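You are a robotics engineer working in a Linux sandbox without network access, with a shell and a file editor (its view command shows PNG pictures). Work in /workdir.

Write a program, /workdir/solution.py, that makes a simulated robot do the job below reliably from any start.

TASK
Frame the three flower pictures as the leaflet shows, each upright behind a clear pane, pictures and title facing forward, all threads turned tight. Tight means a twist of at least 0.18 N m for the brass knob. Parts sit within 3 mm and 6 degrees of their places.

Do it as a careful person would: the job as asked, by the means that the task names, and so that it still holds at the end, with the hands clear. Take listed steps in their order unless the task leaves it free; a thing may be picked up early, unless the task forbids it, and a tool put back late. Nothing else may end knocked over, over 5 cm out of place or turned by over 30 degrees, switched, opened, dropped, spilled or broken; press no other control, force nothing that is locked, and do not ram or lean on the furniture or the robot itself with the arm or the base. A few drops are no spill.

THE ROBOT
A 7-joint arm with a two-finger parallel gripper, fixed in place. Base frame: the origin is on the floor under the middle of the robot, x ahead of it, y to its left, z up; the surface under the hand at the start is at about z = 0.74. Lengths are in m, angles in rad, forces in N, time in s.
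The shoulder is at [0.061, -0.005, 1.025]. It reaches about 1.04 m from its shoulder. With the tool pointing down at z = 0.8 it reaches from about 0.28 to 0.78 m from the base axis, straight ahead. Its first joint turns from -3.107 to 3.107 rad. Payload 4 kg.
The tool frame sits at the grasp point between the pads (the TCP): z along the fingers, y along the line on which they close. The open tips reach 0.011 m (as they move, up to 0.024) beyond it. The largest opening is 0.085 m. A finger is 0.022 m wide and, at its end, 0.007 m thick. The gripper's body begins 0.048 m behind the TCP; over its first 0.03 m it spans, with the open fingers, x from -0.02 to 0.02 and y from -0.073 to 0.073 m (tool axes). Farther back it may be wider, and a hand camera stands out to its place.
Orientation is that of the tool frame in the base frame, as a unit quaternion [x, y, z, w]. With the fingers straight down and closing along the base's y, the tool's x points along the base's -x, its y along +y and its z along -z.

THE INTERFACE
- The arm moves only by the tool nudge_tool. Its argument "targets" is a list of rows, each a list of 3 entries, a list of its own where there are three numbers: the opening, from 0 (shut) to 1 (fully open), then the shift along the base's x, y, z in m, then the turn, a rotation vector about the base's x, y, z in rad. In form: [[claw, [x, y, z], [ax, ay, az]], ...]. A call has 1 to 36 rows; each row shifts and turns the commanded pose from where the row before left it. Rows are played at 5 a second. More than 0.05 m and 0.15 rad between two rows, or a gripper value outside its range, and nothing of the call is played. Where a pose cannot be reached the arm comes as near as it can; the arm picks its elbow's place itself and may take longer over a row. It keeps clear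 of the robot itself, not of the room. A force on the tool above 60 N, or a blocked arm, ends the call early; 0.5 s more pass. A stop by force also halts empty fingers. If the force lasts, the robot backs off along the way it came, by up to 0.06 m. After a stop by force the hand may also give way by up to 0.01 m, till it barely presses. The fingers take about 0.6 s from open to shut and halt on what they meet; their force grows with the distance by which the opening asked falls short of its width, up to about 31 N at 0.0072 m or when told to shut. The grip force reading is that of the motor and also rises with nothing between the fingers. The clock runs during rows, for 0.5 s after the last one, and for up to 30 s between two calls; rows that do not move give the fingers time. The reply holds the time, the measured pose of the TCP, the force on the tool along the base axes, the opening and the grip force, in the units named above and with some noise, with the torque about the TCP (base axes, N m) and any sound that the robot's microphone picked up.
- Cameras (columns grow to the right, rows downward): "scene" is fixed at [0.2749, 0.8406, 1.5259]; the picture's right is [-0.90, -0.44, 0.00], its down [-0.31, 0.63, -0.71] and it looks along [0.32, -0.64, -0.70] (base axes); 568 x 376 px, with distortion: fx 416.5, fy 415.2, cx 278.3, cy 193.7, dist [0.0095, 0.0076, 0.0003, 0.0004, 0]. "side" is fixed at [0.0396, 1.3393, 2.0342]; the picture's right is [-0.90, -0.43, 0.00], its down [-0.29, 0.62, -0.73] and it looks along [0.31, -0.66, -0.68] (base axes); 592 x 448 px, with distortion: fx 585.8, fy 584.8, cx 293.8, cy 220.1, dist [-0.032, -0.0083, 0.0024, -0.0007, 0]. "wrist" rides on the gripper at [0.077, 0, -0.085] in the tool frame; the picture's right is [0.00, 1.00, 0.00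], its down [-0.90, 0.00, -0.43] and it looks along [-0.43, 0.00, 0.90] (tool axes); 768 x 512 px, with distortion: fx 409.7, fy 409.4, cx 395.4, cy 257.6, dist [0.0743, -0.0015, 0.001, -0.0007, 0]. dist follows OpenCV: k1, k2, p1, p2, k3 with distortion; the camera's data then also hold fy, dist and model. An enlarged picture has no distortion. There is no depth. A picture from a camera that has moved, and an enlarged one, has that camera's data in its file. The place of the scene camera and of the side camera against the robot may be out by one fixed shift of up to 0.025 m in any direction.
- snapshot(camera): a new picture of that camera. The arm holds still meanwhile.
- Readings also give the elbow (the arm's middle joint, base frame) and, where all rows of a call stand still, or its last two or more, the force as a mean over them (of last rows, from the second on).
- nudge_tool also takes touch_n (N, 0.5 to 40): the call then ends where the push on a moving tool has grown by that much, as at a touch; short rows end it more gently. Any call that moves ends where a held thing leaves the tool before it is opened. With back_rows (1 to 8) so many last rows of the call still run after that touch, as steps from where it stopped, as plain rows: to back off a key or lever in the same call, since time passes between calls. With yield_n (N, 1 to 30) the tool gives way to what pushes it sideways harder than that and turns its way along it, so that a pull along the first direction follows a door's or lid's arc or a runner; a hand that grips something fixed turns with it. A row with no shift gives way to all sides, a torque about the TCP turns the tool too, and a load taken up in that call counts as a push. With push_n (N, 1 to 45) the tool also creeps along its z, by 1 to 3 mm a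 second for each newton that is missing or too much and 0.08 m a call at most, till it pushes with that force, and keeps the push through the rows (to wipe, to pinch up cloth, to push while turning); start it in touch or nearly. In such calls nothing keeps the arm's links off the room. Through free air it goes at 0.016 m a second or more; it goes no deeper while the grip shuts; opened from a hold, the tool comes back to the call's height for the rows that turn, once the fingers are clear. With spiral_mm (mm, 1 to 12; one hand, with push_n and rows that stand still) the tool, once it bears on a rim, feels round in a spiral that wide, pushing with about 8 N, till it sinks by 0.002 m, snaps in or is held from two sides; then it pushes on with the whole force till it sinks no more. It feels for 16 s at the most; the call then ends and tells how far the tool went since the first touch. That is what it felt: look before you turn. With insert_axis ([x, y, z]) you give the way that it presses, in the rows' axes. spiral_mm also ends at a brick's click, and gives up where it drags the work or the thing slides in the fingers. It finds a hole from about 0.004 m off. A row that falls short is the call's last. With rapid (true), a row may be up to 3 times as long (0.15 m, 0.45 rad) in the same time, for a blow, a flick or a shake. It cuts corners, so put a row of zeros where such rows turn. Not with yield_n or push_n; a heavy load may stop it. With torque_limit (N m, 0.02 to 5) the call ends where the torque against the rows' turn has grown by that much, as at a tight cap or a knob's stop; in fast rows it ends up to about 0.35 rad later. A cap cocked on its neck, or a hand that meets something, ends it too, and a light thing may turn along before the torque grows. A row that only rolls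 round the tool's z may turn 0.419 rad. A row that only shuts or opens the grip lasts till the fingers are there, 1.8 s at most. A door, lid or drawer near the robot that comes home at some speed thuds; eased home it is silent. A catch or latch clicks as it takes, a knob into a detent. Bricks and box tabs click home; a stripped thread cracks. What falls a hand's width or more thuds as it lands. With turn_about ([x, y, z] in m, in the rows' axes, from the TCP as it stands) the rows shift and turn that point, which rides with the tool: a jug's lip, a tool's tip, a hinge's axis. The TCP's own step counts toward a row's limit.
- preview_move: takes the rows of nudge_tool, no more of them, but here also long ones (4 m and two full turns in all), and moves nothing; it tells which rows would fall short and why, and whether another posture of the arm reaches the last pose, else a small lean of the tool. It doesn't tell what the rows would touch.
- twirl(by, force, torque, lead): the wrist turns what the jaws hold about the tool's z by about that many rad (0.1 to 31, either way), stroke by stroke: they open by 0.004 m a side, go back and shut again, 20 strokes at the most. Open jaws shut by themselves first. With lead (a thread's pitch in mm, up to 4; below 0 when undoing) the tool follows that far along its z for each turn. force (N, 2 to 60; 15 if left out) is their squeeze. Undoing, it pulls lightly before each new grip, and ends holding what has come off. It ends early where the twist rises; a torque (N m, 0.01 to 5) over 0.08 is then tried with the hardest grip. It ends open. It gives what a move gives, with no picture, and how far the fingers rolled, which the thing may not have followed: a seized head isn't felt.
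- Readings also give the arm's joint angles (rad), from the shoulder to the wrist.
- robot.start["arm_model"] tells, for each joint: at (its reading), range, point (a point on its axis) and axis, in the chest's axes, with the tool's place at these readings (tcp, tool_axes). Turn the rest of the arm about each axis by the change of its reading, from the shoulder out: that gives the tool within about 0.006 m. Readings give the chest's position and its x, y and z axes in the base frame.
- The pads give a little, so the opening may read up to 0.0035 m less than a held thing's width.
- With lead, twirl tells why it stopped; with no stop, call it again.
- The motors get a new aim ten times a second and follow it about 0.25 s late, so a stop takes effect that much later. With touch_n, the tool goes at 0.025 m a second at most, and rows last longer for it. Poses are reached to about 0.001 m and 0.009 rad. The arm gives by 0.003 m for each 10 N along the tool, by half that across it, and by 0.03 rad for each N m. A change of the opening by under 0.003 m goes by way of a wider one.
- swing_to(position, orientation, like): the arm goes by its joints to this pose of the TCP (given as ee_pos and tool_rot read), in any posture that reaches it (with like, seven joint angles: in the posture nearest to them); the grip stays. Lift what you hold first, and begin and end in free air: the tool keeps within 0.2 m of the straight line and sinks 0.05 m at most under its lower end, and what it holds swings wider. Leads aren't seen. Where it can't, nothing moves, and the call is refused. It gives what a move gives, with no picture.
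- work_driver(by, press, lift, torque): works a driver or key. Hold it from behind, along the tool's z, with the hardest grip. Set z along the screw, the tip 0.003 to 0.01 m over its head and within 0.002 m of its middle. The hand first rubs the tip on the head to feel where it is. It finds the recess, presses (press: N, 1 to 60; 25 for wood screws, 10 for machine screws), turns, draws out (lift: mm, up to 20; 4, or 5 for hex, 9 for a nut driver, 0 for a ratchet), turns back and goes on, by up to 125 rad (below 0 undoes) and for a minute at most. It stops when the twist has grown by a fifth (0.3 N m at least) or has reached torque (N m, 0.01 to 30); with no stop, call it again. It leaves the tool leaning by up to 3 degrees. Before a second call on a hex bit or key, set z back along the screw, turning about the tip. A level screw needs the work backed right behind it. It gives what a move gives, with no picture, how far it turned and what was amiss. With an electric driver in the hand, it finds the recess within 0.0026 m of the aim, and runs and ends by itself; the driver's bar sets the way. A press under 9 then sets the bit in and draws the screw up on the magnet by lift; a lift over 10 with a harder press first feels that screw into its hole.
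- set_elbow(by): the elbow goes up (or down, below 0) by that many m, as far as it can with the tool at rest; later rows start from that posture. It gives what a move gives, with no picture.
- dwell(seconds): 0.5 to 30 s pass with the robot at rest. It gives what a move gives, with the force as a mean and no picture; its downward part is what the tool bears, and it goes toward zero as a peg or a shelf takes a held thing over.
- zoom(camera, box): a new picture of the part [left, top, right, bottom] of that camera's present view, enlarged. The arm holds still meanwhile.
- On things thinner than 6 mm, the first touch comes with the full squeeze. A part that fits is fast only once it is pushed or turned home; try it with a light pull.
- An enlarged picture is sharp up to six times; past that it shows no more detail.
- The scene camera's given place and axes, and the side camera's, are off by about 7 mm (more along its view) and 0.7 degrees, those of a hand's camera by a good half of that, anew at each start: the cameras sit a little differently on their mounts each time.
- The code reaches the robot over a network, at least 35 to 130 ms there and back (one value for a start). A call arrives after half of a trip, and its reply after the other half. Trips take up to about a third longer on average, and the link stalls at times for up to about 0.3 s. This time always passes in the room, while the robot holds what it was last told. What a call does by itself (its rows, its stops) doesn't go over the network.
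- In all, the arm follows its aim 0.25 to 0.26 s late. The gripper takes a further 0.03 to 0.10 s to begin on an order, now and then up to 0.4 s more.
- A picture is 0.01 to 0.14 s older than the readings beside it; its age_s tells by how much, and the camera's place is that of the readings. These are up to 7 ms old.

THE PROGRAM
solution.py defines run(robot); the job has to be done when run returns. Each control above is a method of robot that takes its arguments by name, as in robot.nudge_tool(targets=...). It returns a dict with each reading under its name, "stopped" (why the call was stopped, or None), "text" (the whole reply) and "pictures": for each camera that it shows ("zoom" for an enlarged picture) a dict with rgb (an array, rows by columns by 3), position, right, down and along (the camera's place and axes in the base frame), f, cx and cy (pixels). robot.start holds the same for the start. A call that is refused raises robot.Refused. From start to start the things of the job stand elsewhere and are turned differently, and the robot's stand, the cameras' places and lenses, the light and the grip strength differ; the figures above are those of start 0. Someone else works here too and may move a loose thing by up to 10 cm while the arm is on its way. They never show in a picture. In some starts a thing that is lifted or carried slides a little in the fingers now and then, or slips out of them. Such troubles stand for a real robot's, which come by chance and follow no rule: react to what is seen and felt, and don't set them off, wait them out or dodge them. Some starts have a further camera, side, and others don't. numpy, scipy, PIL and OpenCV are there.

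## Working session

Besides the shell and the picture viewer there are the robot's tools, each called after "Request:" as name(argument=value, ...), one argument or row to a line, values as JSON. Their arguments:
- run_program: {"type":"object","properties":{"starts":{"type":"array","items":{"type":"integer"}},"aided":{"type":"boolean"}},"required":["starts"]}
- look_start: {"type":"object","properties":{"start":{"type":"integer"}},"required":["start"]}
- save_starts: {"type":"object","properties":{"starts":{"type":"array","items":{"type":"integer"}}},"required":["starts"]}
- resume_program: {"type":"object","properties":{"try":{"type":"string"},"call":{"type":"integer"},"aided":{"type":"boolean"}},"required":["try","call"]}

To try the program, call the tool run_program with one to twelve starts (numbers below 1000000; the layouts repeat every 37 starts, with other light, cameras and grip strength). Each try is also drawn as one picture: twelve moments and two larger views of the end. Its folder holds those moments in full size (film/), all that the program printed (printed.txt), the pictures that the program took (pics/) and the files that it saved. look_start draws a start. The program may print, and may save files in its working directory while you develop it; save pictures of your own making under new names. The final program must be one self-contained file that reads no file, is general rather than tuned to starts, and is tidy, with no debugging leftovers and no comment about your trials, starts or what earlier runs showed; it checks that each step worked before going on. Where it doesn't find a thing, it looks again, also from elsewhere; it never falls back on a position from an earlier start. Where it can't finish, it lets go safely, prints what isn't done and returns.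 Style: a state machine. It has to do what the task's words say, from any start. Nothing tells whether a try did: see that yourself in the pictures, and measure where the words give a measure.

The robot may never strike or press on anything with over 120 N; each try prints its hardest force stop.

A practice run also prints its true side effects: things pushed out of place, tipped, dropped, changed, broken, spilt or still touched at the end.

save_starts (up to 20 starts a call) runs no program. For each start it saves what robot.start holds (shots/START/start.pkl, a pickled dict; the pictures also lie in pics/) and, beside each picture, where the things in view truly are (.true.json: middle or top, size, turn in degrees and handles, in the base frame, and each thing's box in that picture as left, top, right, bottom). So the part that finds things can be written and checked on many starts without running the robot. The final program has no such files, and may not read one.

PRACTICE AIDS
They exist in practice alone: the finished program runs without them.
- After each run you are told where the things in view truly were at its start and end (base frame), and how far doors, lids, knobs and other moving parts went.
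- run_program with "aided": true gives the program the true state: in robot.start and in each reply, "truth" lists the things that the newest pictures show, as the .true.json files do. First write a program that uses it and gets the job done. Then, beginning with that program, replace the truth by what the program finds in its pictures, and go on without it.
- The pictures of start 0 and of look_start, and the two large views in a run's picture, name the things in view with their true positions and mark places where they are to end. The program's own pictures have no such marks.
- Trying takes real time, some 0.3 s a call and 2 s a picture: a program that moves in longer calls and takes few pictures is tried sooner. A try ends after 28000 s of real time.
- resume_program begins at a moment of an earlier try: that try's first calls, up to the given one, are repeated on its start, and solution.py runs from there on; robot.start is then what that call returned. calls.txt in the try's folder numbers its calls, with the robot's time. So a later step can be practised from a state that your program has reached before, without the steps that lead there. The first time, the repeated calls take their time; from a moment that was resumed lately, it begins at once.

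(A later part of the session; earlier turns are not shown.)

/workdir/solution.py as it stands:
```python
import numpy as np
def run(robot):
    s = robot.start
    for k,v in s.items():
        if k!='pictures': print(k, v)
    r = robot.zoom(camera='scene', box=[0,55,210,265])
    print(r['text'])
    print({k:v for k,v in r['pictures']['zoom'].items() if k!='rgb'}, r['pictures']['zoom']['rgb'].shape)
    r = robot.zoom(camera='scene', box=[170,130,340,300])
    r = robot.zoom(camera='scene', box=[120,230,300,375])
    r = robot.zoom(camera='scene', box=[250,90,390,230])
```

View /workdir/pics/z.png

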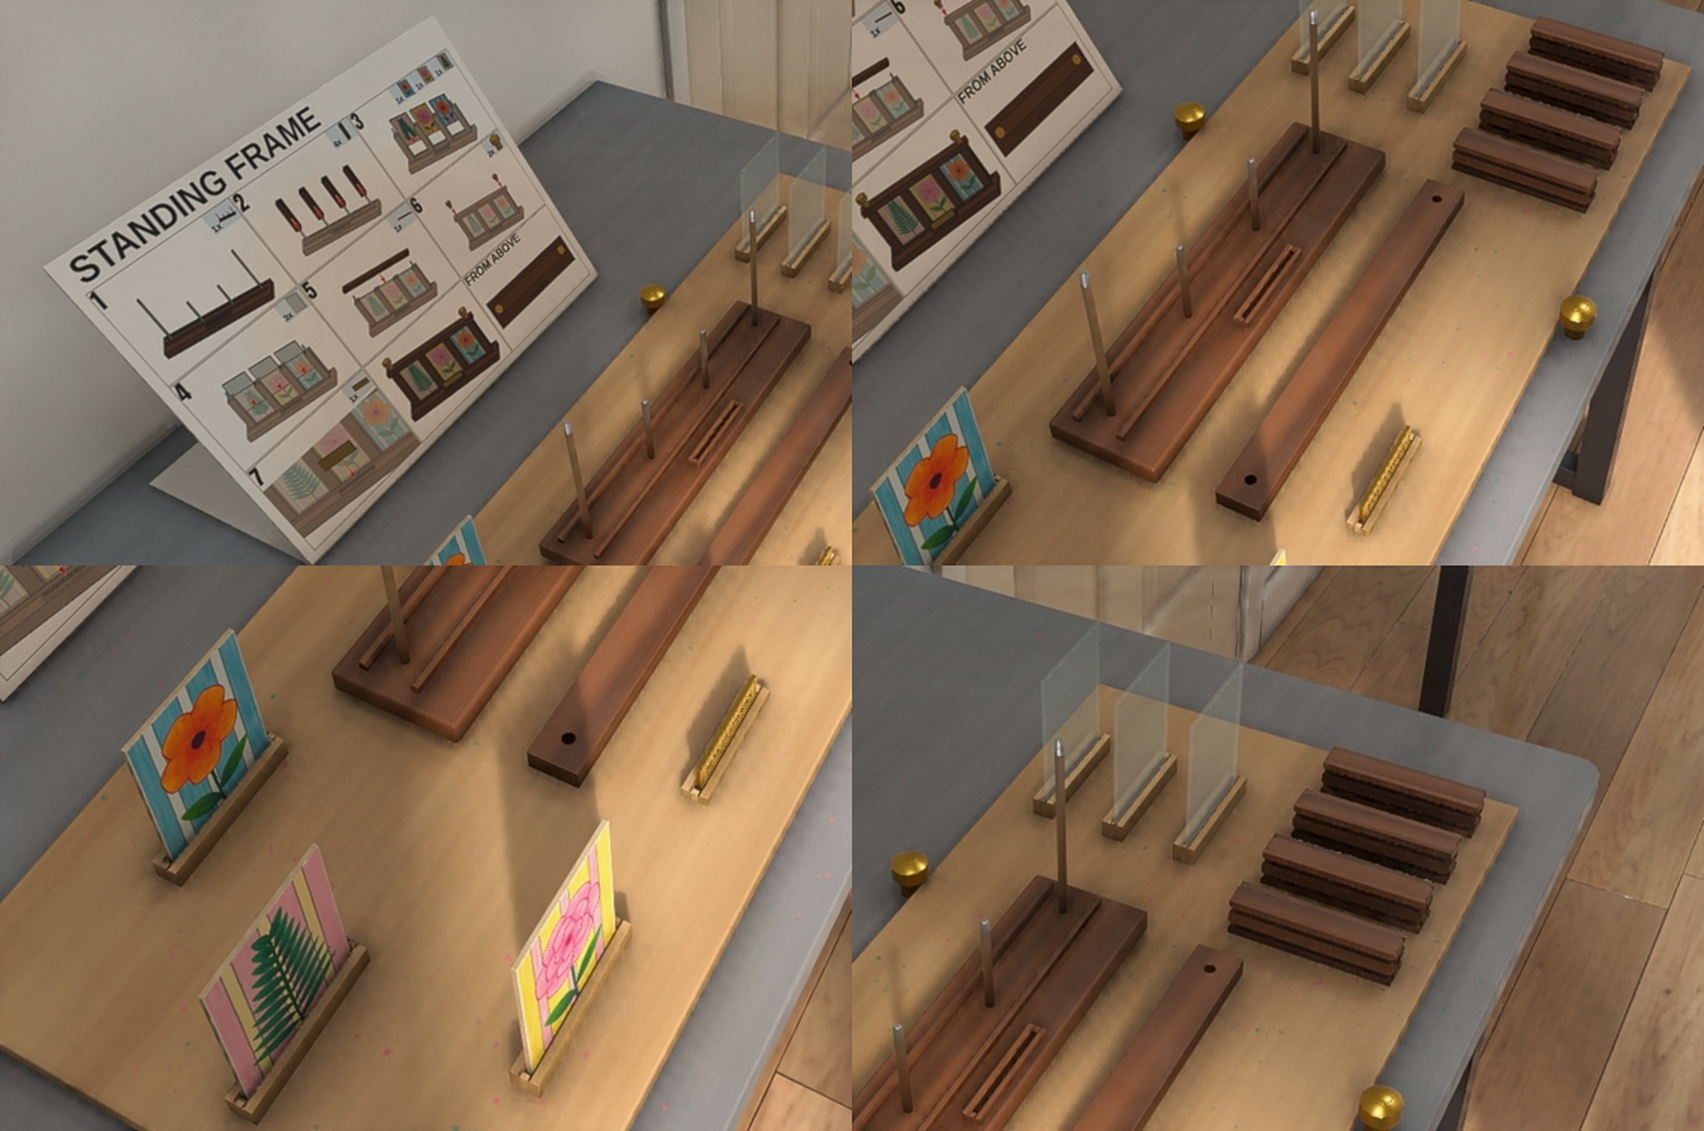

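View /workdir/pics/s.png

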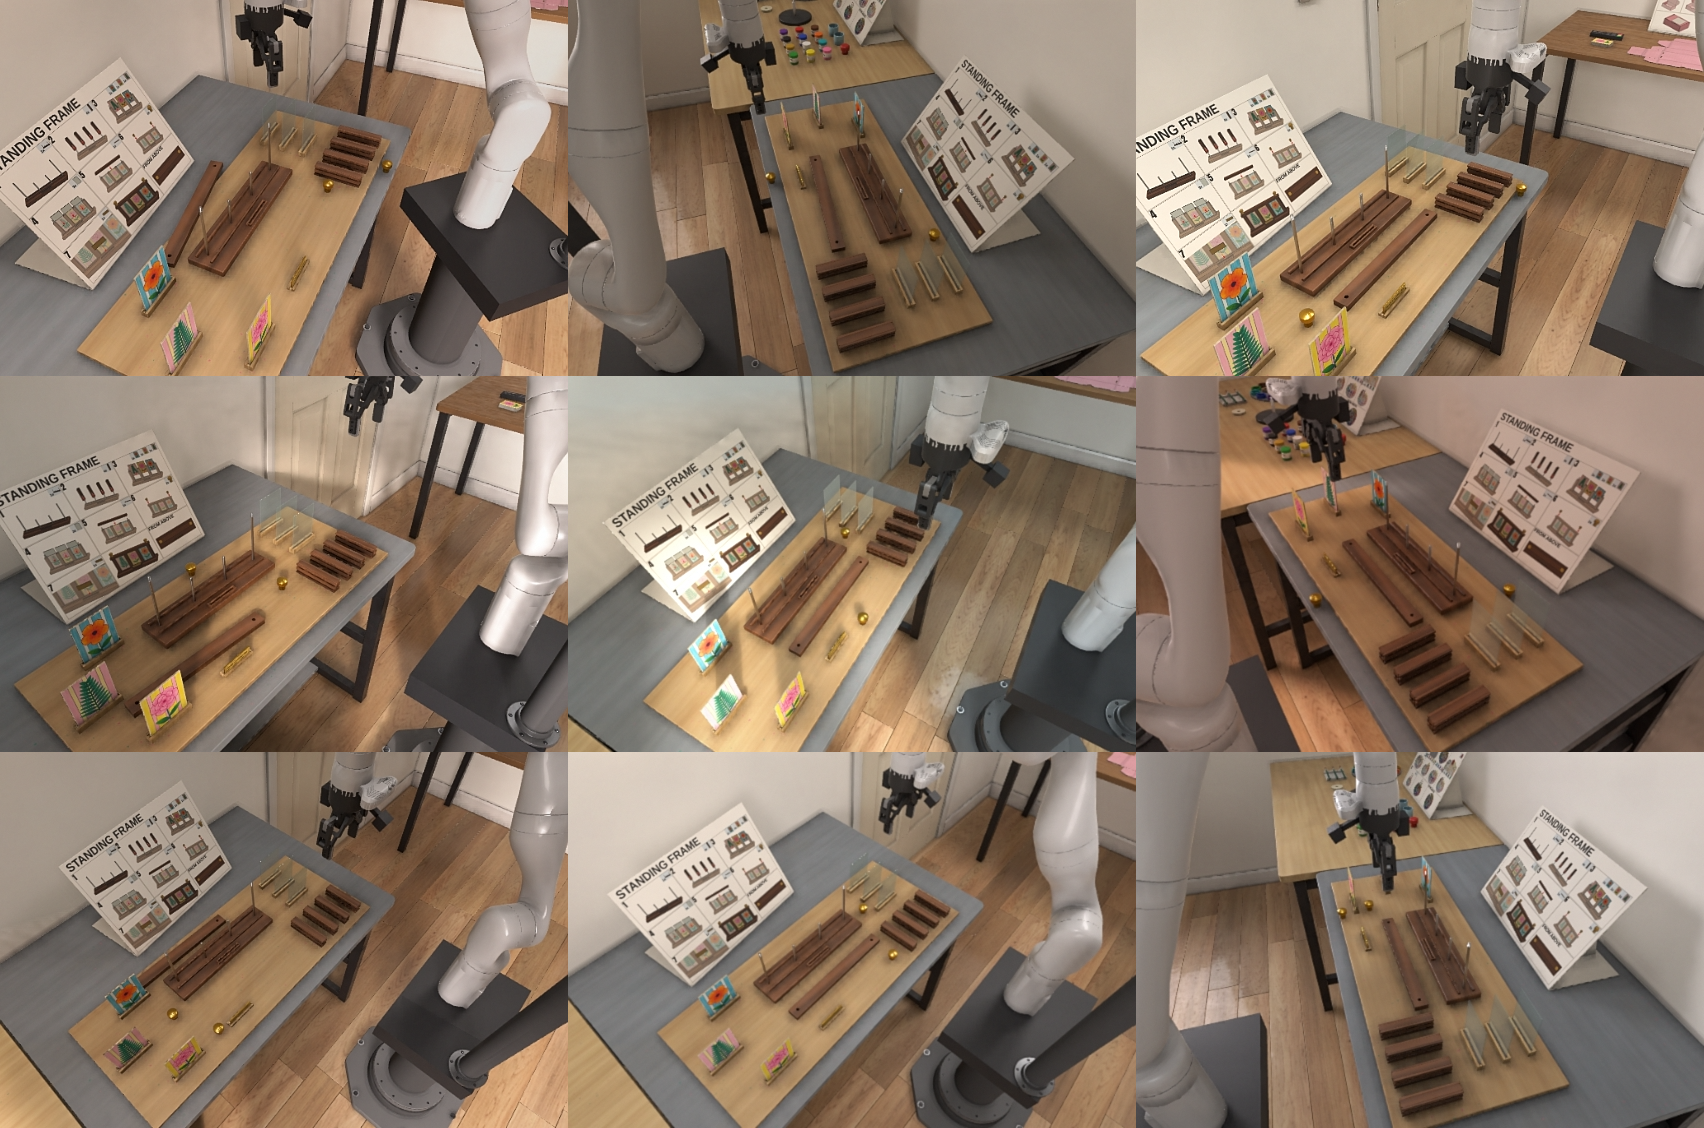

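```bash
cd /workdir && cat > t1.py <<'EOF'
import json,pickle,numpy as np,glob
for s in range(20):
    st=pickle.load(open(f'shots/{s}/start.pkl','rb'))
    print('==',s, st['ee_pos'], st['tool_rot'], st['chest position'], list(st['pictures']), {k:v['rgb'].shape for k,v in st['pictures'].items()}, np.round(st['pictures']['scene']['position'],2), st['pictures']['wrist']['f'], st['arm_model']['point'][1])
    best=[]
    for c in ('scene','side','wrist'):
        try: t=json.load(open(f'shots/{s}/pics/000_{c}.true.json'))['things']
        except: continue
        for x in t:
            if not any(x['name']==b['name'] and x['centre']==b['centre'] for b in best): best.append(x)
    print('  ', '; '.join(f"{x['name'].split()[0][:4]}{x['name'].split()[1][:2]} {x['centre']} {x['yaw']:.0f}" for x in best))
EOF
python3 t1.py
```

```text
== 0 [0.5248, -0.1407, 0.9963] [0.0, 1.0, 0.0, 0.0] [0.0001, -0.0, 1.0248] ['scene', 'wrist', 'side'] {'scene': (376, 568, 3), 'wrist': (512, 768, 3), 'side': (448, 592, 3)} [0.27 0.84 1.53] 409.7 [0.0609, -0.0053, 0.0]
   groopo [0.512, 0.07, 0.766] -90; groopo [0.512, 0.015, 0.766] -90; groopo [0.512, -0.04, 0.766] -90; groopo [0.512, -0.095, 0.766] -90; fernpi [0.595, 0.615, 0.808] -90; acrypa [0.625, -0.015, 0.808] -90; rosepi [0.485, 0.545, 0.808] -90; acrypa [0.68, -0.015, 0.808] -90; popppi [0.705, 0.535, 0.808] -90; acrypa [0.735, -0.015, 0.808] -90; topra [0.56, 0.275, 0.759] -90; titlpl [0.485, 0.375, 0.763] -90; braskn [0.423, 0.187, 0.755] -68; braskn [0.784, 0.13, 0.755] -32
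== 1 [0.4542, -0.2981, 1.0236] [0.0, 1.0, -0.001, 0.0] [0.0002, 0.0001, 1.0249] ['scene', 'wrist', 'side'] {'scene': (376, 568, 3), 'wrist': (512, 768, 3), 'side': (448, 592, 3)} [0.73 0.54 1.53] 409.7 [0.0578, -0.0049, 0.0]
   groopo [0.305, -0.207, 0.766] -135; groopo [0.267, -0.245, 0.766] -135; groopo [0.228, -0.284, 0.766] -135; groopo [0.189, -0.323, 0.766] -135; fernpi [0.75, 0.12, 0.808] -135; acrypa [0.325, -0.347, 0.808] -135; rosepi [0.622, 0.148, 0.808] -135; acrypa [0.364, -0.385, 0.808] -135; popppi [0.771, -0.014, 0.808] -135; acrypa [0.403, -0.424, 0.808] -135; topra [0.655, -0.219, 0.759] -123; titlpl [0.502, 0.028, 0.763] -135; braskn [0.172, -0.202, 0.755] 154; braskn [0.346, -0.176, 0.767] -9; framfo [0.553, -0.164, 0.831] -135; frambo [0.516, -0.127, 0.753] -135
== 2 [0.3142, 0.4129, 1.0028] [0.0, 1.0, 0.0, 0.0] [-0.0001, 0.0001, 1.0248] ['scene', 'wrist', 'side'] {'scene': (376, 568, 3), 'wrist': (512, 768, 3), 'side': (448, 592, 3)} [ 0.29 -0.36  1.52] 409.7 [0.0645, -0.0029, 0.0]
   groopo [0.412, 0.07, 0.766] -90; groopo [0.412, 0.015, 0.766] -90; groopo [0.412, -0.04, 0.766] -90; groopo [0.412, -0.095, 0.766] -90; fernpi [0.495, 0.615, 0.808] -90; acrypa [0.525, -0.015, 0.808] -90; rosepi [0.385, 0.545, 0.808] -90; acrypa [0.58, -0.015, 0.808] -90; popppi [0.605, 0.535, 0.808] -90; acrypa [0.635, -0.015, 0.808] -90; topra [0.43, 0.279, 0.759] 86; titlpl [0.385, 0.375, 0.763] -90; braskn [0.308, 0.398, 0.755] -136; braskn [0.646, 0.086, 0.767] 128; frambo [0.505, 0.275, 0.753] -90; framfo [0.557, 0.275, 0.831] -90
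== 3 [0.4195, 0.1883, 1.0256] [0.0, 1.0, 0.0, 0.0] [0.0001, 0.0001, 1.0247] ['scene', 'wrist', 'side'] {'scene': (376, 568, 3), 'wrist': (512, 768, 3), 'side': (448, 592, 3)} [0.13 0.89 1.43] 409.7 [0.0599, -0.0054, 0.0]
   groopo [0.512, 0.07, 0.766] -90; groopo [0.512, 0.015, 0.766] -90; groopo [0.512, -0.04, 0.766] -90; groopo [0.512, -0.095, 0.766] -90; fernpi [0.595, 0.615, 0.808] -90; acrypa [0.625, -0.015, 0.808] -90; rosepi [0.485, 0.545, 0.808] -90; acrypa [0.68, -0.015, 0.808] -90; popppi [0.705, 0.535, 0.808] -90; acrypa [0.735, -0.015, 0.808] -90; topra [0.56, 0.275, 0.759] -90; titlpl [0.485, 0.375, 0.763] -90; braskn [0.585, 0.494, 0.767] 114; braskn [0.424, -0.088, 0.755] 115; frambo [0.605, 0.275, 0.753] -90; framfo [0.657, 0.275, 0.831] -90
== 4 [0.4599, -0.0074, 1.1039] [0.0, 1.0, 0.0, 0.0] [0.0001, -0.0002, 1.0245] ['scene', 'wrist', 'side'] {'scene': (376, 568, 3), 'wrist': (512, 768, 3), 'side': (448, 592, 3)} [0.01 0.81 1.51] 409.7 [0.0643, 0.0032, 0.0]
   groopo [0.462, 0.12, 0.766] -90; groopo [0.462, 0.065, 0.766] -90; groopo [0.462, 0.01, 0.766] -90; groopo [0.462, -0.045, 0.766] -90; fernpi [0.545, 0.665, 0.808] -90; acrypa [0.575, 0.035, 0.808] -90; rosepi [0.435, 0.595, 0.808] -90; acrypa [0.63, 0.035, 0.808] -90; popppi [0.655, 0.585, 0.808] -90; acrypa [0.685, 0.035, 0.808] -90; topra [0.493, 0.468, 0.759] -94; titlpl [0.435, 0.425, 0.763] -90; braskn [0.508, 0.198, 0.767] -135; braskn [0.707, 0.303, 0.767] -150
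== 5 [0.4189, 0.1625, 1.0994] [0.0, 1.0, 0.001, 0.001] [-0.0001, 0.0001, 1.0249] ['scene', 'wrist', 'side'] {'scene': (376, 568, 3), 'wrist': (512, 768, 3), 'side': (448, 592, 3)} [0.27 0.71 1.6 ] 409.7 [0.0587, -0.0052, 0.0]
   groopo [0.562, 0.02, 0.766] -90; groopo [0.562, -0.035, 0.766] -90; groopo [0.562, -0.09, 0.766] -90; groopo [0.562, -0.145, 0.766] -90; fernpi [0.645, 0.565, 0.808] -90; acrypa [0.675, -0.065, 0.808] -90; rosepi [0.535, 0.495, 0.808] -90; acrypa [0.73, -0.065, 0.808] -90; popppi [0.755, 0.485, 0.808] -90; acrypa [0.785, -0.065, 0.808] -90; topra [0.61, 0.225, 0.759] -90; titlpl [0.535, 0.325, 0.763] -90; braskn [0.7, 0.008, 0.767] 128; braskn [0.517, 0.236, 0.767] -112; frambo [0.655, 0.225, 0.753] -90; framfo [0.707, 0.225, 0.831] -90
== 6 [0.3954, 0.3523, 1.0209] [0.0, 1.0, 0.001, 0.0] [0.0001, -0.0002, 1.0248] ['scene', 'wrist', 'side'] {'scene': (376, 568, 3), 'wrist': (512, 768, 3), 'side': (448, 592, 3)} [ 0.13 -0.4   1.42] 409.7 [0.0639, -0.0037, 0.0]
   groopo [0.412, 0.07, 0.766] -90; groopo [0.412, 0.015, 0.766] -90; groopo [0.412, -0.04, 0.766] -90; groopo [0.412, -0.095, 0.766] -90; fernpi [0.495, 0.615, 0.808] -90; acrypa [0.525, -0.015, 0.808] -90; rosepi [0.385, 0.545, 0.808] -90; acrypa [0.58, -0.015, 0.808] -90; popppi [0.605, 0.535, 0.808] -90; acrypa [0.635, -0.015, 0.808] -90; topra [0.46, 0.275, 0.759] -90; titlpl [0.385, 0.375, 0.763] -90; braskn [0.689, 0.092, 0.755] 20; braskn [0.312, 0.284, 0.755] -66; frambo [0.505, 0.275, 0.753] -90; framfo [0.557, 0.275, 0.831] -90
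== 7 [0.4299, 0.0829, 1.0858] [0.0, 1.0, 0.0, 0.001] [-0.0002, -0.0, 1.0247] ['scene', 'wrist', 'side'] {'scene': (376, 568, 3), 'wrist': (512, 768, 3), 'side': (448, 592, 3)} [0.1  0.66 1.67] 409.7 [0.0565, -0.0041, 0.0]
   groopo [0.462, 0.12, 0.766] -90; groopo [0.462, 0.065, 0.766] -90; groopo [0.462, 0.01, 0.766] -90; groopo [0.462, -0.045, 0.766] -90; fernpi [0.545, 0.665, 0.808] -90; acrypa [0.575, 0.035, 0.808] -90; rosepi [0.435, 0.595, 0.808] -90; acrypa [0.63, 0.035, 0.808] -90; popppi [0.655, 0.585, 0.808] -90; acrypa [0.685, 0.035, 0.808] -90; topra [0.689, 0.407, 0.759] -91; titlpl [0.435, 0.425, 0.763] -90; braskn [0.555, 0.539, 0.767] -120; braskn [0.442, 0.491, 0.767] -33; frambo [0.555, 0.325, 0.753] -90; framfo [0.607, 0.325, 0.831] -90
== 8 [0.5411, -0.0535, 1.0195] [0.0, 1.0, 0.0, 0.001] [-0.0001, 0.0001, 1.0246] ['scene', 'wrist', 'side'] {'scene': (376, 568, 3), 'wrist': (512, 768, 3), 'side': (448, 592, 3)} [0.08 0.66 1.66] 409.7 [0.0618, -0.0051, 0.0]
   groopo [0.412, 0.07, 0.766] -90; groopo [0.412, 0.015, 0.766] -90; groopo [0.412, -0.04, 0.766] -90; groopo [0.412, -0.095, 0.766] -90; fernpi [0.495, 0.615, 0.808] -90; acrypa [0.525, -0.015, 0.808] -90; rosepi [0.385, 0.545, 0.808] -90; acrypa [0.58, -0.015, 0.808] -90; popppi [0.605, 0.535, 0.808] -90; acrypa [0.635, -0.015, 0.808] -90; topra [0.46, 0.275, 0.759] -90; titlpl [0.385, 0.375, 0.763] -90; braskn [0.384, 0.133, 0.767] 63; braskn [0.552, 0.06, 0.767] 106; framfo [0.557, 0.275, 0.831] -90; frambo [0.505, 0.275, 0.753] -90
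== 9 [0.4714, 0.2701, 1.0171] [0.0, 1.0, 0.0, 0.0] [-0.0, 0.0002, 1.0248] ['scene', 'wrist', 'side'] {'scene': (376, 568, 3), 'wrist': (512, 768, 3), 'side': (448, 592, 3)} [ 0.32 -0.42  1.46] 409.7 [0.0621, -0.0049, 0.0]
   groopo [0.462, 0.07, 0.766] -90; groopo [0.462, 0.015, 0.766] -90; groopo [0.462, -0.04, 0.766] -90; groopo [0.462, -0.095, 0.766] -90; fernpi [0.545, 0.615, 0.808] -90; acrypa [0.575, -0.015, 0.808] -90; rosepi [0.435, 0.545, 0.808] -90; acrypa [0.63, -0.015, 0.808] -90; popppi [0.655, 0.535, 0.808] -90; acrypa [0.685, -0.015, 0.808] -90; topra [0.51, 0.275, 0.759] -90; titlpl [0.435, 0.375, 0.763] -90; braskn [0.474, 0.509, 0.767] -101; braskn [0.394, 0.494, 0.767] -27; frambo [0.555, 0.275, 0.753] -90; framfo [0.607, 0.275, 0.831] -90
== 10 [0.3128, 0.337, 1.012] [0.0, 1.0, 0.0, 0.0] [-0.0001, 0.0, 1.0248] ['scene', 'wrist', 'side'] {'scene': (376, 568, 3), 'wrist': (512, 768, 3), 'side': (448, 592, 3)} [ 0.19 -0.52  1.4 ] 409.7 [0.0643, -0.0033, 0.0]
   groopo [0.412, 0.02, 0.766] -90; groopo [0.412, -0.035, 0.766] -90; groopo [0.412, -0.09, 0.766] -90; groopo [0.412, -0.145, 0.766] -90; fernpi [0.495, 0.565, 0.808] -90; acrypa [0.525, -0.065, 0.808] -90; rosepi [0.385, 0.495, 0.808] -90; acrypa [0.58, -0.065, 0.808] -90; popppi [0.605, 0.485, 0.808] -90; acrypa [0.635, -0.065, 0.808] -90; topra [0.449, 0.325, 0.759] 85; titlpl [0.385, 0.325, 0.763] -90; braskn [0.32, 0.239, 0.755] 39; braskn [0.653, 0.185, 0.767] -6; frambo [0.505, 0.225, 0.753] -90; framfo [0.557, 0.225, 0.831] -90
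== 11 [0.456, -0.0611, 1.0818] [0.0, 1.0, 0.0, 0.001] [-0.0001, -0.0002, 1.0248] ['scene', 'wrist', 'side'] {'scene': (376, 568, 3), 'wrist': (512, 768, 3), 'side': (448, 592, 3)} [0.19 0.95 1.92] 409.7 [0.0647, 0.0026, 0.0]
   groopo [0.512, 0.07, 0.766] -90; groopo [0.512, 0.015, 0.766] -90; groopo [0.512, -0.04, 0.766] -90; groopo [0.512, -0.095, 0.766] -90; fernpi [0.595, 0.615, 0.808] -90; acrypa [0.625, -0.015, 0.808] -90; rosepi [0.485, 0.545, 0.808] -90; acrypa [0.68, -0.015, 0.808] -90; popppi [0.705, 0.535, 0.808] -90; acrypa [0.735, -0.015, 0.808] -90; topra [0.734, 0.241, 0.759] 90; titlpl [0.485, 0.375, 0.763] -90; braskn [0.516, 0.457, 0.767] 84; braskn [0.443, 0.137, 0.767] 94
== 12 [0.4821, 0.2506, 1.0826] [0.0, 1.0, 0.0, 0.0] [0.0001, 0.0001, 1.0249] ['scene', 'wrist', 'side'] {'scene': (376, 568, 3), 'wrist': (512, 768, 3), 'side': (448, 592, 3)} [0.15 0.82 1.45] 409.7 [0.0617, -0.0051, 0.0]
   groopo [0.512, 0.02, 0.766] -90; groopo [0.512, -0.035, 0.766] -90; groopo [0.512, -0.09, 0.766] -90; groopo [0.512, -0.145, 0.766] -90; fernpi [0.595, 0.565, 0.808] -90; acrypa [0.625, -0.065, 0.808] -90; rosepi [0.485, 0.495, 0.808] -90; acrypa [0.68, -0.065, 0.808] -90; popppi [0.705, 0.485, 0.808] -90; acrypa [0.735, -0.065, 0.808] -90; topra [0.769, 0.455, 0.759] 93; titlpl [0.485, 0.325, 0.763] -90; braskn [0.425, 0.535, 0.755] -45; braskn [0.414, -0.148, 0.755] 176; frambo [0.605, 0.225, 0.753] -90; framfo [0.657, 0.225, 0.831] -90
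== 13 [0.4199, 0.1875, 1.0911] [0.0, 1.0, 0.0, 0.0] [-0.0, -0.0002, 1.0247] ['scene', 'wrist', 'side'] {'scene': (376, 568, 3), 'wrist': (512, 768, 3), 'side': (448, 592, 3)} [0.37 0.99 1.4 ] 409.7 [0.0604, -0.0054, 0.0]
   groopo [0.512, 0.07, 0.766] -90; groopo [0.512, 0.015, 0.766] -90; groopo [0.512, -0.04, 0.766] -90; groopo [0.512, -0.095, 0.766] -90; fernpi [0.595, 0.615, 0.808] -90; acrypa [0.625, -0.015, 0.808] -90; rosepi [0.485, 0.545, 0.808] -90; acrypa [0.68, -0.015, 0.808] -90; popppi [0.705, 0.535, 0.808] -90; acrypa [0.735, -0.015, 0.808] -90; topra [0.56, 0.275, 0.759] -90; titlpl [0.485, 0.375, 0.763] -90; braskn [0.616, 0.5, 0.767] -10; braskn [0.725, 0.071, 0.767] 136; frambo [0.605, 0.275, 0.753] -90; framfo [0.657, 0.275, 0.831] -90
== 14 [0.3605, 0.2339, 1.1023] [0.0, 1.0, 0.0, 0.0] [-0.0003, -0.0001, 1.0247] ['scene', 'wrist', 'side'] {'scene': (376, 568, 3), 'wrist': (512, 768, 3), 'side': (448, 592, 3)} [ 0.12 -0.54  1.86] 409.7 [0.0619, -0.005, 0.0]
   groopo [0.462, 0.02, 0.766] -90; groopo [0.462, -0.035, 0.766] -90; groopo [0.462, -0.09, 0.766] -90; groopo [0.462, -0.145, 0.766] -90; fernpi [0.545, 0.565, 0.808] -90; acrypa [0.575, -0.065, 0.808] -90; rosepi [0.435, 0.495, 0.808] -90; acrypa [0.63, -0.065, 0.808] -90; popppi [0.655, 0.485, 0.808] -90; acrypa [0.685, -0.065, 0.808] -90; topra [0.498, 0.277, 0.759] -84; titlpl [0.435, 0.325, 0.763] -90; braskn [0.434, 0.422, 0.767] -84; braskn [0.7, 0.168, 0.767] -124; frambo [0.555, 0.225, 0.753] -90; framfo [0.607, 0.225, 0.831] -90
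== 15 [0.543, -0.0255, 1.0071] [0.0, 1.0, 0.0, 0.001] [0.0001, -0.0, 1.0248] ['scene', 'wrist', 'side'] {'scene': (376, 568, 3), 'wrist': (512, 768, 3), 'side': (448, 592, 3)} [0.04 0.95 1.8 ] 409.7 [0.0621, -0.0049, 0.0]
   groopo [0.512, 0.02, 0.766] -90; groopo [0.512, -0.035, 0.766] -90; groopo [0.512, -0.09, 0.766] -90; groopo [0.512, -0.145, 0.766] -90; fernpi [0.595, 0.565, 0.808] -90; acrypa [0.625, -0.065, 0.808] -90; rosepi [0.485, 0.495, 0.808] -90; acrypa [0.68, -0.065, 0.808] -90; popppi [0.705, 0.485, 0.808] -90; acrypa [0.735, -0.065, 0.808] -90; topra [0.428, 0.27, 0.757] -85; titlpl [0.485, 0.325, 0.763] -90; braskn [0.748, 0.036, 0.767] 112; braskn [0.468, 0.067, 0.767] 140; frambo [0.605, 0.225, 0.753] -90; framfo [0.657, 0.225, 0.831] -90
== 16 [0.2955, 0.3522, 1.0774] [0.0, 1.0, 0.0, 0.0] [0.0001, 0.0001, 1.0249] ['scene', 'wrist', 'side'] {'scene': (376, 568, 3), 'wrist': (512, 768, 3), 'side': (448, 592, 3)} [-0.06 -0.67  1.59] 409.7 [0.0644, -0.003, 0.0]
   groopo [0.412, 0.07, 0.766] -90; groopo [0.412, 0.015, 0.766] -90; groopo [0.412, -0.04, 0.766] -90; groopo [0.412, -0.095, 0.766] -90; fernpi [0.495, 0.615, 0.808] -90; acrypa [0.525, -0.015, 0.808] -90; rosepi [0.385, 0.545, 0.808] -90; acrypa [0.58, -0.015, 0.808] -90; popppi [0.605, 0.535, 0.808] -90; acrypa [0.635, -0.015, 0.808] -90; topra [0.685, 0.301, 0.755] -89; titlpl [0.385, 0.375, 0.763] -90; braskn [0.481, 0.32, 0.767] -158; braskn [0.39, 0.301, 0.767] 32; frambo [0.505, 0.275, 0.753] -90; framfo [0.557, 0.275, 0.831] -90
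== 17 [0.4569, -0.1719, 1.0428] [0.0, 1.0, 0.0, 0.0] [-0.0002, 0.0001, 1.0249] ['scene', 'wrist', 'side'] {'scene': (376, 568, 3), 'wrist': (512, 768, 3), 'side': (448, 592, 3)} [-0.06  0.67  1.51] 409.7 [0.0609, -0.0053, 0.0]
   groopo [0.412, 0.07, 0.766] -90; groopo [0.412, 0.015, 0.766] -90; groopo [0.412, -0.04, 0.766] -90; groopo [0.412, -0.095, 0.766] -90; fernpi [0.495, 0.615, 0.808] -90; acrypa [0.525, -0.015, 0.808] -90; rosepi [0.385, 0.545, 0.808] -90; acrypa [0.58, -0.015, 0.808] -90; popppi [0.605, 0.535, 0.808] -90; acrypa [0.635, -0.015, 0.808] -90; topra [0.46, 0.275, 0.759] -90; titlpl [0.385, 0.375, 0.763] -90; braskn [0.358, 0.168, 0.767] -87; braskn [0.315, 0.052, 0.755] 122
== 18 [0.5019, -0.2083, 0.9984] [0.0, 1.0, 0.0, 0.001] [0.0, 0.0001, 1.0249] ['scene', 'wrist', 'side'] {'scene': (376, 568, 3), 'wrist': (512, 768, 3), 'side': (448, 592, 3)} [-0.06  0.72  1.91] 409.7 [0.0598, -0.0054, 0.0]
   groopo [0.412, 0.02, 0.766] -90; groopo [0.412, -0.035, 0.766] -90; groopo [0.412, -0.09, 0.766] -90; groopo [0.412, -0.145, 0.766] -90; fernpi [0.495, 0.565, 0.808] -90; acrypa [0.525, -0.065, 0.808] -90; rosepi [0.385, 0.495, 0.808] -90; acrypa [0.58, -0.065, 0.808] -90; popppi [0.605, 0.485, 0.808] -90; acrypa [0.635, -0.065, 0.808] -90; topra [0.443, 0.38, 0.759] -94; titlpl [0.385, 0.325, 0.763] -90; braskn [0.441, 0.177, 0.767] -48; braskn [0.652, 0.009, 0.767] 30
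== 19 [0.1988, 0.4147, 1.0548] [-0.001, 1.0, 0.0, 0.0] [-0.0002, 0.0002, 1.0247] ['scene', 'wrist', 'side'] {'scene': (376, 568, 3), 'wrist': (512, 768, 3), 'side': (448, 592, 3)} [ 0.27 -0.35  1.48] 409.7 [0.0651, -0.0018, 0.0]
   groopo [0.412, 0.12, 0.766] -90; groopo [0.412, 0.065, 0.766] -90; groopo [0.412, 0.01, 0.766] -90; groopo [0.412, -0.045, 0.766] -90; fernpi [0.495, 0.665, 0.808] -90; acrypa [0.525, 0.035, 0.808] -90; rosepi [0.385, 0.595, 0.808] -90; acrypa [0.58, 0.035, 0.808] -90; popppi [0.605, 0.585, 0.808] -90; acrypa [0.635, 0.035, 0.808] -90; topra [0.316, 0.468, 0.747] -89; titlpl [0.385, 0.425, 0.763] -90; braskn [0.653, 0.257, 0.767] -30; braskn [0.408, 0.199, 0.767] -53; frambo [0.505, 0.325, 0.753] -90
```

```bash
cd /workdir && python3 -c "
import json
for s in (1,2,15,16,19,12):
  for c in ('scene','wrist'):
    for x in json.load(open(f'shots/{s}/pics/000_{c}.true.json'))['things']:
        if x['name'].startswith('fram') or x['name'].startswith('top'): print(s,c,x)
"
python3 -c "
from PIL import Image
W=Image.new('RGB',(568*3,376*4))
for i in range(10):
    m=Image.open(f'shots/{i+10}/pics/000_scene.png'); W.paste(m.resize((568,376)),((i%3)*568,(i//3)*376))
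W.save('pics/s.png')
"
```

```text
1 scene {'name': 'top rail', 'centre': [0.655, -0.219, 0.759], 'size': [0.324, 0.032, 0.014], 'yaw': -123.0, 'tilt': 0, 'foot_top_z': [0.752, 0.766], 'box': [164, 160, 223, 268]}
1 scene {'name': 'frame foot', 'centre': [0.553, -0.164, 0.831], 'size': [0.34, 0.084, 0.158], 'yaw': -135.0, 'tilt': 0, 'foot_top_z': [0.752, 0.91], 'box': [188, 122, 292, 277]}
1 scene {'name': 'framing board', 'centre': [0.516, -0.127, 0.753], 'size': [0.82, 0.34, 0.026], 'yaw': -135.0, 'tilt': 0, 'foot_top_z': [0.74, 0.766], 'box': [77, 110, 391, 388]}
1 wrist {'name': 'top rail', 'centre': [0.655, -0.219, 0.759], 'size': [0.324, 0.032, 0.014], 'yaw': -123.0, 'tilt': 0, 'foot_top_z': [0.752, 0.766], 'box': [328, 266, 553, 418]}
1 wrist {'name': 'frame foot', 'centre': [0.553, -0.164, 0.831], 'size': [0.34, 0.084, 0.158], 'yaw': -135.0, 'tilt': 0, 'foot_top_z': [0.752, 0.91], 'box': [378, 94, 706, 469]}
1 wrist {'name': 'framing board', 'centre': [0.516, -0.127, 0.753], 'size': [0.82, 0.34, 0.026], 'yaw': -135.0, 'tilt': 0, 'foot_top_z': [0.74, 0.766], 'box': [53, -15, 805, 492]}
2 scene {'name': 'top rail', 'centre': [0.43, 0.279, 0.759], 'size': [0.324, 0.032, 0.014], 'yaw': 86.0, 'tilt': 0, 'foot_top_z': [0.752, 0.766], 'box': [241, 155, 277, 253]}
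2 scene {'name': 'framing board', 'centre': [0.505, 0.275, 0.753], 'size': [0.82, 0.34, 0.026], 'yaw': -90.0, 'tilt': 0, 'foot_top_z': [0.74, 0.766], 'box': [197, 99, 425, 374]}
2 scene {'name': 'frame foot', 'centre': [0.557, 0.275, 0.831], 'size': [0.34, 0.084, 0.158], 'yaw': -90.0, 'tilt': 0, 'foot_top_z': [0.752, 0.91], 'box': [271, 111, 344, 245]}
2 wrist {'name': 'top rail', 'centre': [0.43, 0.279, 0.759], 'size': [0.324, 0.032, 0.014], 'yaw': 86.0, 'tilt': 0, 'foot_top_z': [0.752, 0.766], 'box': [40, 257, 428, 323]}
2 wrist {'name': 'framing board', 'centre': [0.505, 0.275, 0.753], 'size': [0.82, 0.34, 0.026], 'yaw': -90.0, 'tilt': 0, 'foot_top_z': [0.74, 0.766], 'box': [-13, 174, 744, 483]}
2 wrist {'name': 'frame foot', 'centre': [0.557, 0.275, 0.831], 'size': [0.34, 0.084, 0.158], 'yaw': -90.0, 'tilt': 0, 'foot_top_z': [0.752, 0.91], 'box': [38, 359, 428, 529]}
15 scene {'name': 'top rail', 'centre': [0.428, 0.27, 0.757], 'size': [0.324, 0.032, 0.014], 'yaw': -85.0, 'tilt': 19, 'foot_top_z': [0.74, 0.774], 'box': [263, 220, 333, 323]}
15 scene {'name': 'framing board', 'centre': [0.605, 0.225, 0.753], 'size': [0.82, 0.34, 0.026], 'yaw': -90.0, 'tilt': 0, 'foot_top_z': [0.74, 0.766], 'box': [94, 130, 376, 386]}
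15 scene {'name': 'frame foot', 'centre': [0.657, 0.225, 0.831], 'size': [0.34, 0.084, 0.158], 'yaw': -90.0, 'tilt': 0, 'foot_top_z': [0.752, 0.91], 'box': [184, 148, 283, 268]}
15 wrist {'name': 'top rail', 'centre': [0.428, 0.27, 0.757], 'size': [0.324, 0.032, 0.014], 'yaw': -85.0, 'tilt': 19, 'foot_top_z': [0.74, 0.774], 'box': [592, -15, 805, 46]}
15 wrist {'name': 'framing board', 'centre': [0.605, 0.225, 0.753], 'size': [0.82, 0.34, 0.026], 'yaw': -90.0, 'tilt': 0, 'foot_top_z': [0.74, 0.766], 'box': [168, -6, 804, 390]}
15 wrist {'name': 'frame foot', 'centre': [0.657, 0.225, 0.831], 'size': [0.34, 0.084, 0.158], 'yaw': -90.0, 'tilt': 0, 'foot_top_z': [0.752, 0.91], 'box': [483, 245, 798, 385]}
16 scene {'name': 'top rail', 'centre': [0.685, 0.301, 0.755], 'size': [0.324, 0.032, 0.014], 'yaw': -89.0, 'tilt': 27, 'foot_top_z': [0.74, 0.769], 'box': [313, 153, 388, 215]}
16 scene {'name': 'framing board', 'centre': [0.505, 0.275, 0.753], 'size': [0.82, 0.34, 0.026], 'yaw': -90.0, 'tilt': 0, 'foot_top_z': [0.74, 0.766], 'box': [186, 127, 452, 340]}
16 scene {'name': 'frame foot', 'centre': [0.557, 0.275, 0.831], 'size': [0.34, 0.084, 0.158], 'yaw': -90.0, 'tilt': 0, 'foot_top_z': [0.752, 0.91], 'box': [273, 125, 363, 238]}
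16 wrist {'name': 'top rail', 'centre': [0.685, 0.301, 0.755], 'size': [0.324, 0.032, 0.014], 'yaw': -89.0, 'tilt': 27, 'foot_top_z': [0.74, 0.769], 'box': [230, 430, 478, 449]}
16 wrist {'name': 'framing board', 'centre': [0.505, 0.275, 0.753], 'size': [0.82, 0.34, 0.026], 'yaw': -90.0, 'tilt': 0, 'foot_top_z': [0.74, 0.766], 'box': [-11, 178, 738, 442]}
16 wrist {'name': 'frame foot', 'centre': [0.557, 0.275, 0.831], 'size': [0.34, 0.084, 0.158], 'yaw': -90.0, 'tilt': 0, 'foot_top_z': [0.752, 0.91], 'box': [173, 334, 475, 493]}
19 scene {'name': 'top rail', 'centre': [0.316, 0.468, 0.747], 'size': [0.324, 0.032, 0.014], 'yaw': -89.0, 'tilt': 0, 'foot_top_z': [0.74, 0.754], 'box': [195, 140, 228, 223]}
19 scene {'name': 'framing board', 'centre': [0.505, 0.325, 0.753], 'size': [0.82, 0.34, 0.026], 'yaw': -90.0, 'tilt': 0, 'foot_top_z': [0.74, 0.766], 'box': [202, 106, 437, 377]}
19 wrist {'name': 'top rail', 'centre': [0.316, 0.468, 0.747], 'size': [0.324, 0.032, 0.014], 'yaw': -89.0, 'tilt': 0, 'foot_top_z': [0.74, 0.754], 'box': [288, 249, 606, 284]}
19 wrist {'name': 'framing board', 'centre': [0.505, 0.325, 0.753], 'size': [0.82, 0.34, 0.026], 'yaw': -90.0, 'tilt': 0, 'foot_top_z': [0.74, 0.766], 'box': [-15, 280, 709, 513]}
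12 scene {'name': 'top rail', 'centre': [0.769, 0.455, 0.759], 'size': [0.324, 0.032, 0.014], 'yaw': 93.0, 'tilt': 0, 'foot_top_z': [0.752, 0.766], 'box': [83, 199, 197, 295]}
12 scene {'name': 'framing board', 'centre': [0.605, 0.225, 0.753], 'size': [0.82, 0.34, 0.026], 'yaw': -90.0, 'tilt': 0, 'foot_top_z': [0.74, 0.766], 'box': [78, 131, 384, 389]}
12 scene {'name': 'frame foot', 'centre': [0.657, 0.225, 0.831], 'size': [0.34, 0.084, 0.158], 'yaw': -90.0, 'tilt': 0, 'foot_top_z': [0.752, 0.91], 'box': [186, 131, 292, 254]}
12 wrist {'name': 'top rail', 'centre': [0.769, 0.455, 0.759], 'size': [0.324, 0.032, 0.014], 'yaw': 93.0, 'tilt': 0, 'foot_top_z': [0.752, 0.766], 'box': [429, 353, 703, 397]}
12 wrist {'name': 'framing board', 'centre': [0.605, 0.225, 0.753], 'size': [0.82, 0.34, 0.026], 'yaw': -90.0, 'tilt': 0, 'foot_top_z': [0.74, 0.766], 'box': [-10, 78, 799, 380]}
12 wrist {'name': 'frame foot', 'centre': [0.657, 0.225, 0.831], 'size': [0.34, 0.084, 0.158], 'yaw': -90.0, 'tilt': 0, 'foot_top_z': [0.752, 0.91], 'box': [214, 264, 543, 404]}
```

View /workdir/pics/s.png

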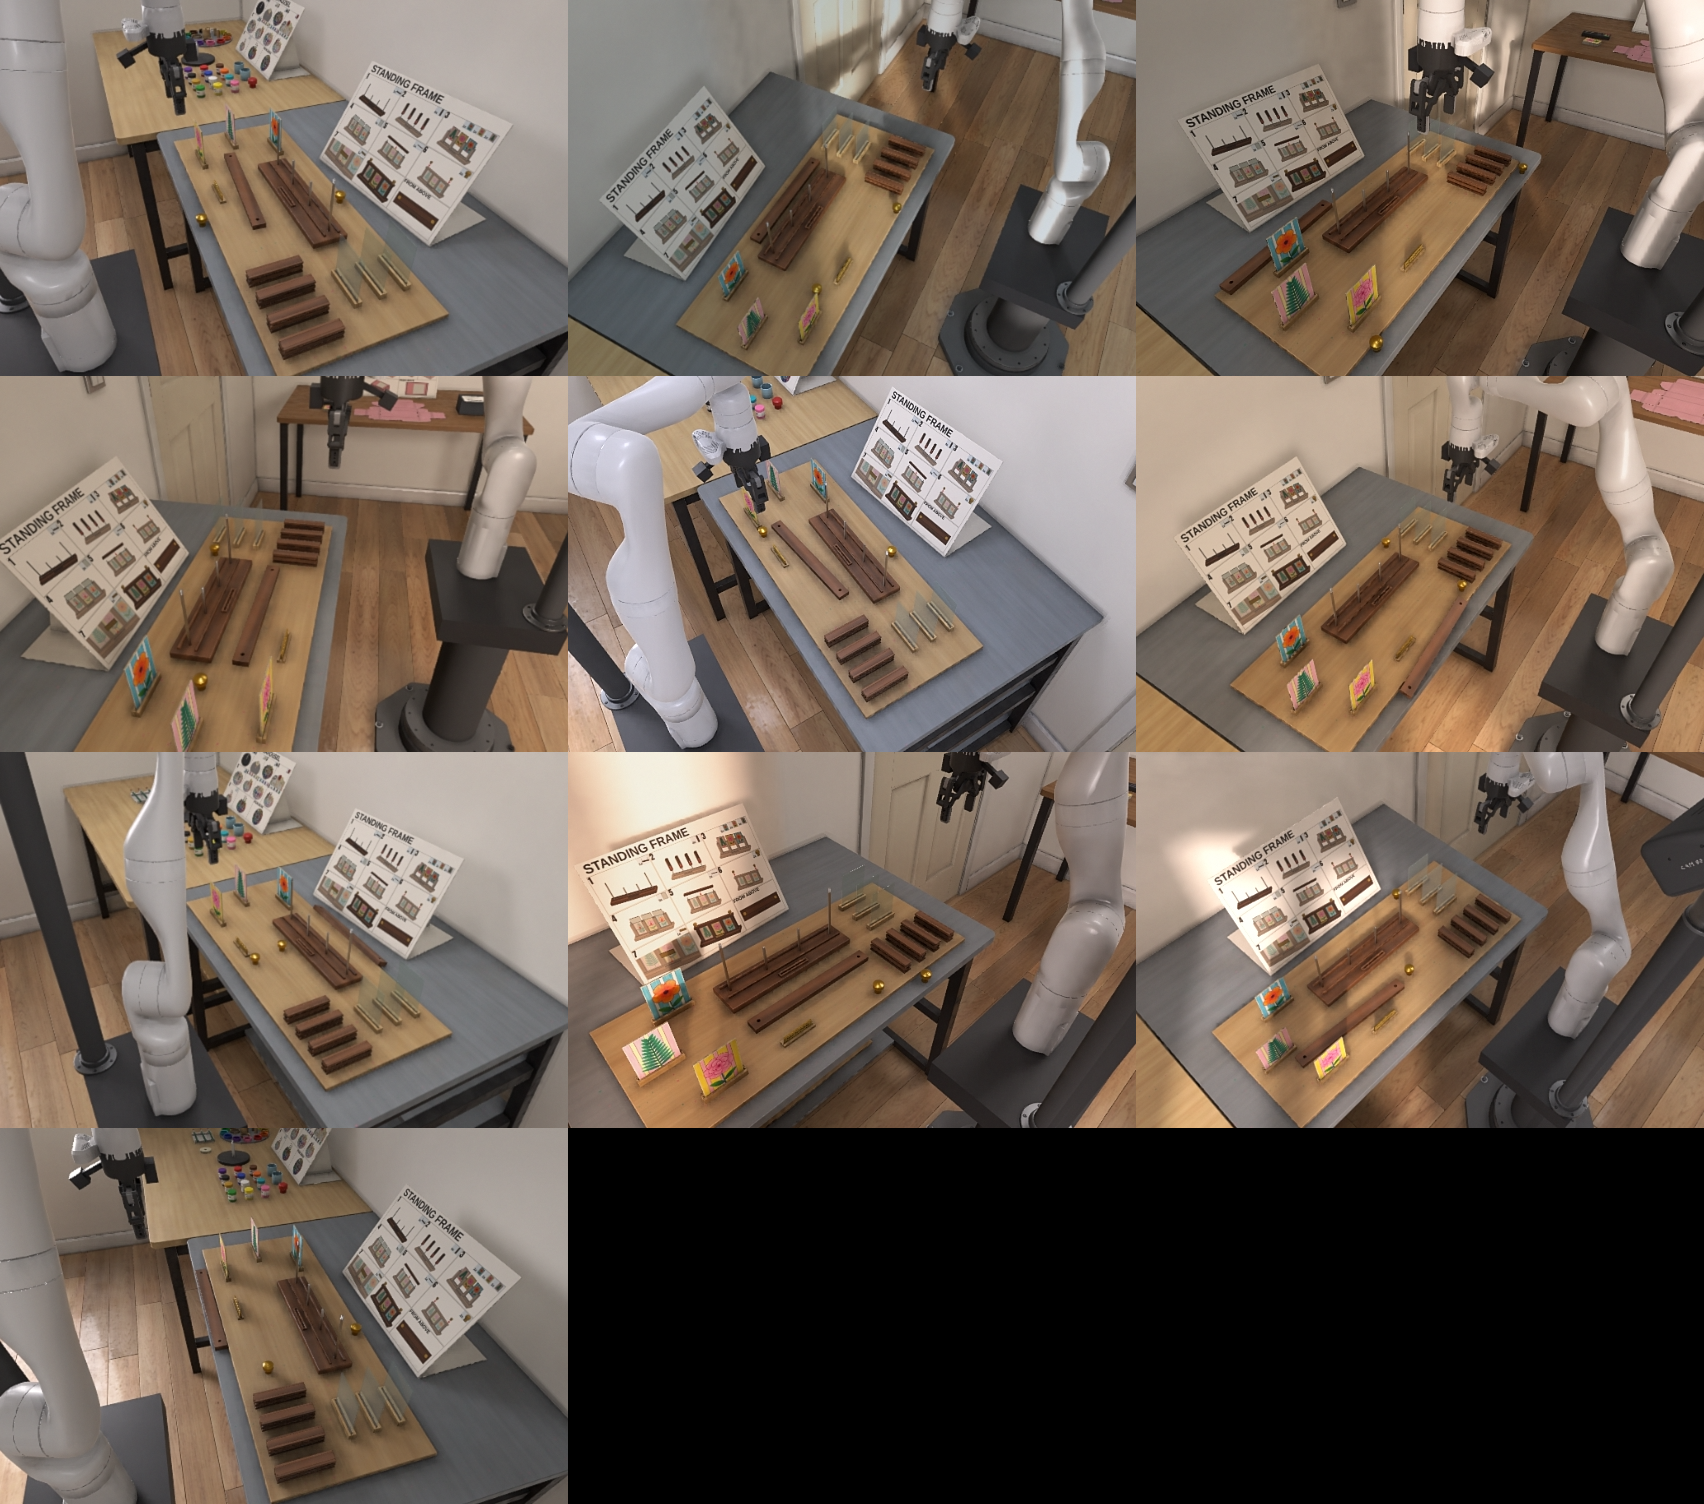

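```bash
mkdir -p /workdir/dev && cd /workdir && cat > dev/base.py <<'EOF'
import numpy as np, cv2, pickle
from scipy.spatial.transform import Rotation as Rot
def unit(v):
    v=np.asarray(v,float); return v/np.linalg.norm(v)
def frame(z,y):
    z=unit(z); y=np.asarray(y,float); y=unit(y-z*(y@z)); return np.column_stack([np.cross(y,z),y,z])
def rot(v): return Rot.from_rotvec(np.asarray(v,float)).as_matrix()
CAM=np.array([0.077,0,-0.085]); ALONG=unit([-0.4309,0,0.9024])
class Arm:
    def __init__(s,robot):
        s.robot=robot; s.take(robot.start); s.claw=min(1,robot.start['opening']/0.085); s.cp=s.p.copy(); s.cR=s.R.copy()
    def take(s,r):
        s.last=r; s.p=np.array(r['ee_pos']); s.R=Rot.from_quat(r['tool_rot']).as_matrix(); s.F=np.array(r['wrist_force']); return r
    def rows(s,p,R,claw,step=0.04,turn=0.14):
        d=np.asarray(p)-s.cp; w=Rot.from_matrix(R@s.cR.T).as_rotvec()
        n=int(max(1,np.ceil(np.linalg.norm(d)/step),np.ceil(np.linalg.norm(w)/turn)))
        return [[claw,list(map(float,d/n)),list(map(float,w/n))]]*n
    def go(s,p=None,R=None,claw=None,step=0.04,turn=0.14,hold=0,**kw):
        p=s.cp if p is None else np.asarray(p,float); R=s.cR if R is None else R
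        if claw is not None: s.claw=claw
        rows=s.rows(p,R,s.claw,step,turn)+[[s.claw,[0,0,0],[0,0,0]]]*hold
        for i in range(0,len(rows),36):
            r=s.take(s.robot.nudge_tool(targets=rows[i:i+36],**kw))
            if r['stopped']: break
        if r['stopped'] or kw.get('push_n') or kw.get('yield_n'):
            s.cp=s.p.copy(); s.cR=s.R.copy()
            if r['stopped']: print('STOP',r['stopped'])
        else: s.cp=p.copy(); s.cR=R.copy()
        return r
    def show(s,tag=''):
        r=s.last
        print(tag,'t',r['time'],'p',s.p,'err mm',np.round((s.p-s.cp)*1e3,1),'rerr',np.round(Rot.from_matrix(s.R@s.cR.T).as_rotvec(),4),'F',r['wrist_force'],'T',r['torque'],'op',r['opening'],r['grasp_force'],'q',r['joint angles'],r['stopped'], r.get('sound'))
    def snap(s,cam='wrist'):
        return s.robot.snapshot(camera=cam)['pictures'][cam]
    def look(s,target,dist,R):
        p=np.asarray(target)-R@ALONG*dist-R@CAM
        s.go(p,R); s.show('look')
        return s.snap()
DOWN=frame([0,0,-1],[0,1,0])
EOF
cat > dev/e1.py <<'EOF'
def run(robot):
    a=Arm(robot)
    a.go([0.55,0.27,1.05],DOWN); print(a.last['text']); print(list(a.last), list(a.last['pictures']))
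    a.snap()
    R=rot([0,-0.45,0])@DOWN
    a.go([0.66,0.27,1.05],R); a.show()
    a.snap()
    for box in ([130,130,430,330],[340,130,640,330],[130,280,430,480],[340,280,640,480]):
        robot.zoom(camera='wrist',box=box)
    a.go([0.6,0.27,1.0],DOWN)
    for y in (0.4,0.275,0.15):
        a.go([0.62,y,0.94],DOWN); a.snap()
    a.go([0.55,0.0,0.94],DOWN); a.snap()
    a.go([0.48,-0.01,0.86],DOWN); a.snap()
    R=rot([0,-0.6,0])@DOWN
    a.go([0.42,-0.01,0.83],R); a.show(); a.snap()
    a.go([0.48,0.0,0.95],DOWN)
    a.go([0.45,0.37,0.95],DOWN); a.snap()
    a.go([0.45,0.37,0.83],DOWN); a.snap()
    a.go([0.423,0.187,0.83],DOWN); a.snap()
    a.go([0.45,0.37,0.95],DOWN)
    a.go([0.55,0.55,0.95],DOWN); a.snap()
EOF
cat dev/base.py dev/e1.py > solution.py
```

```text
(no output)
```

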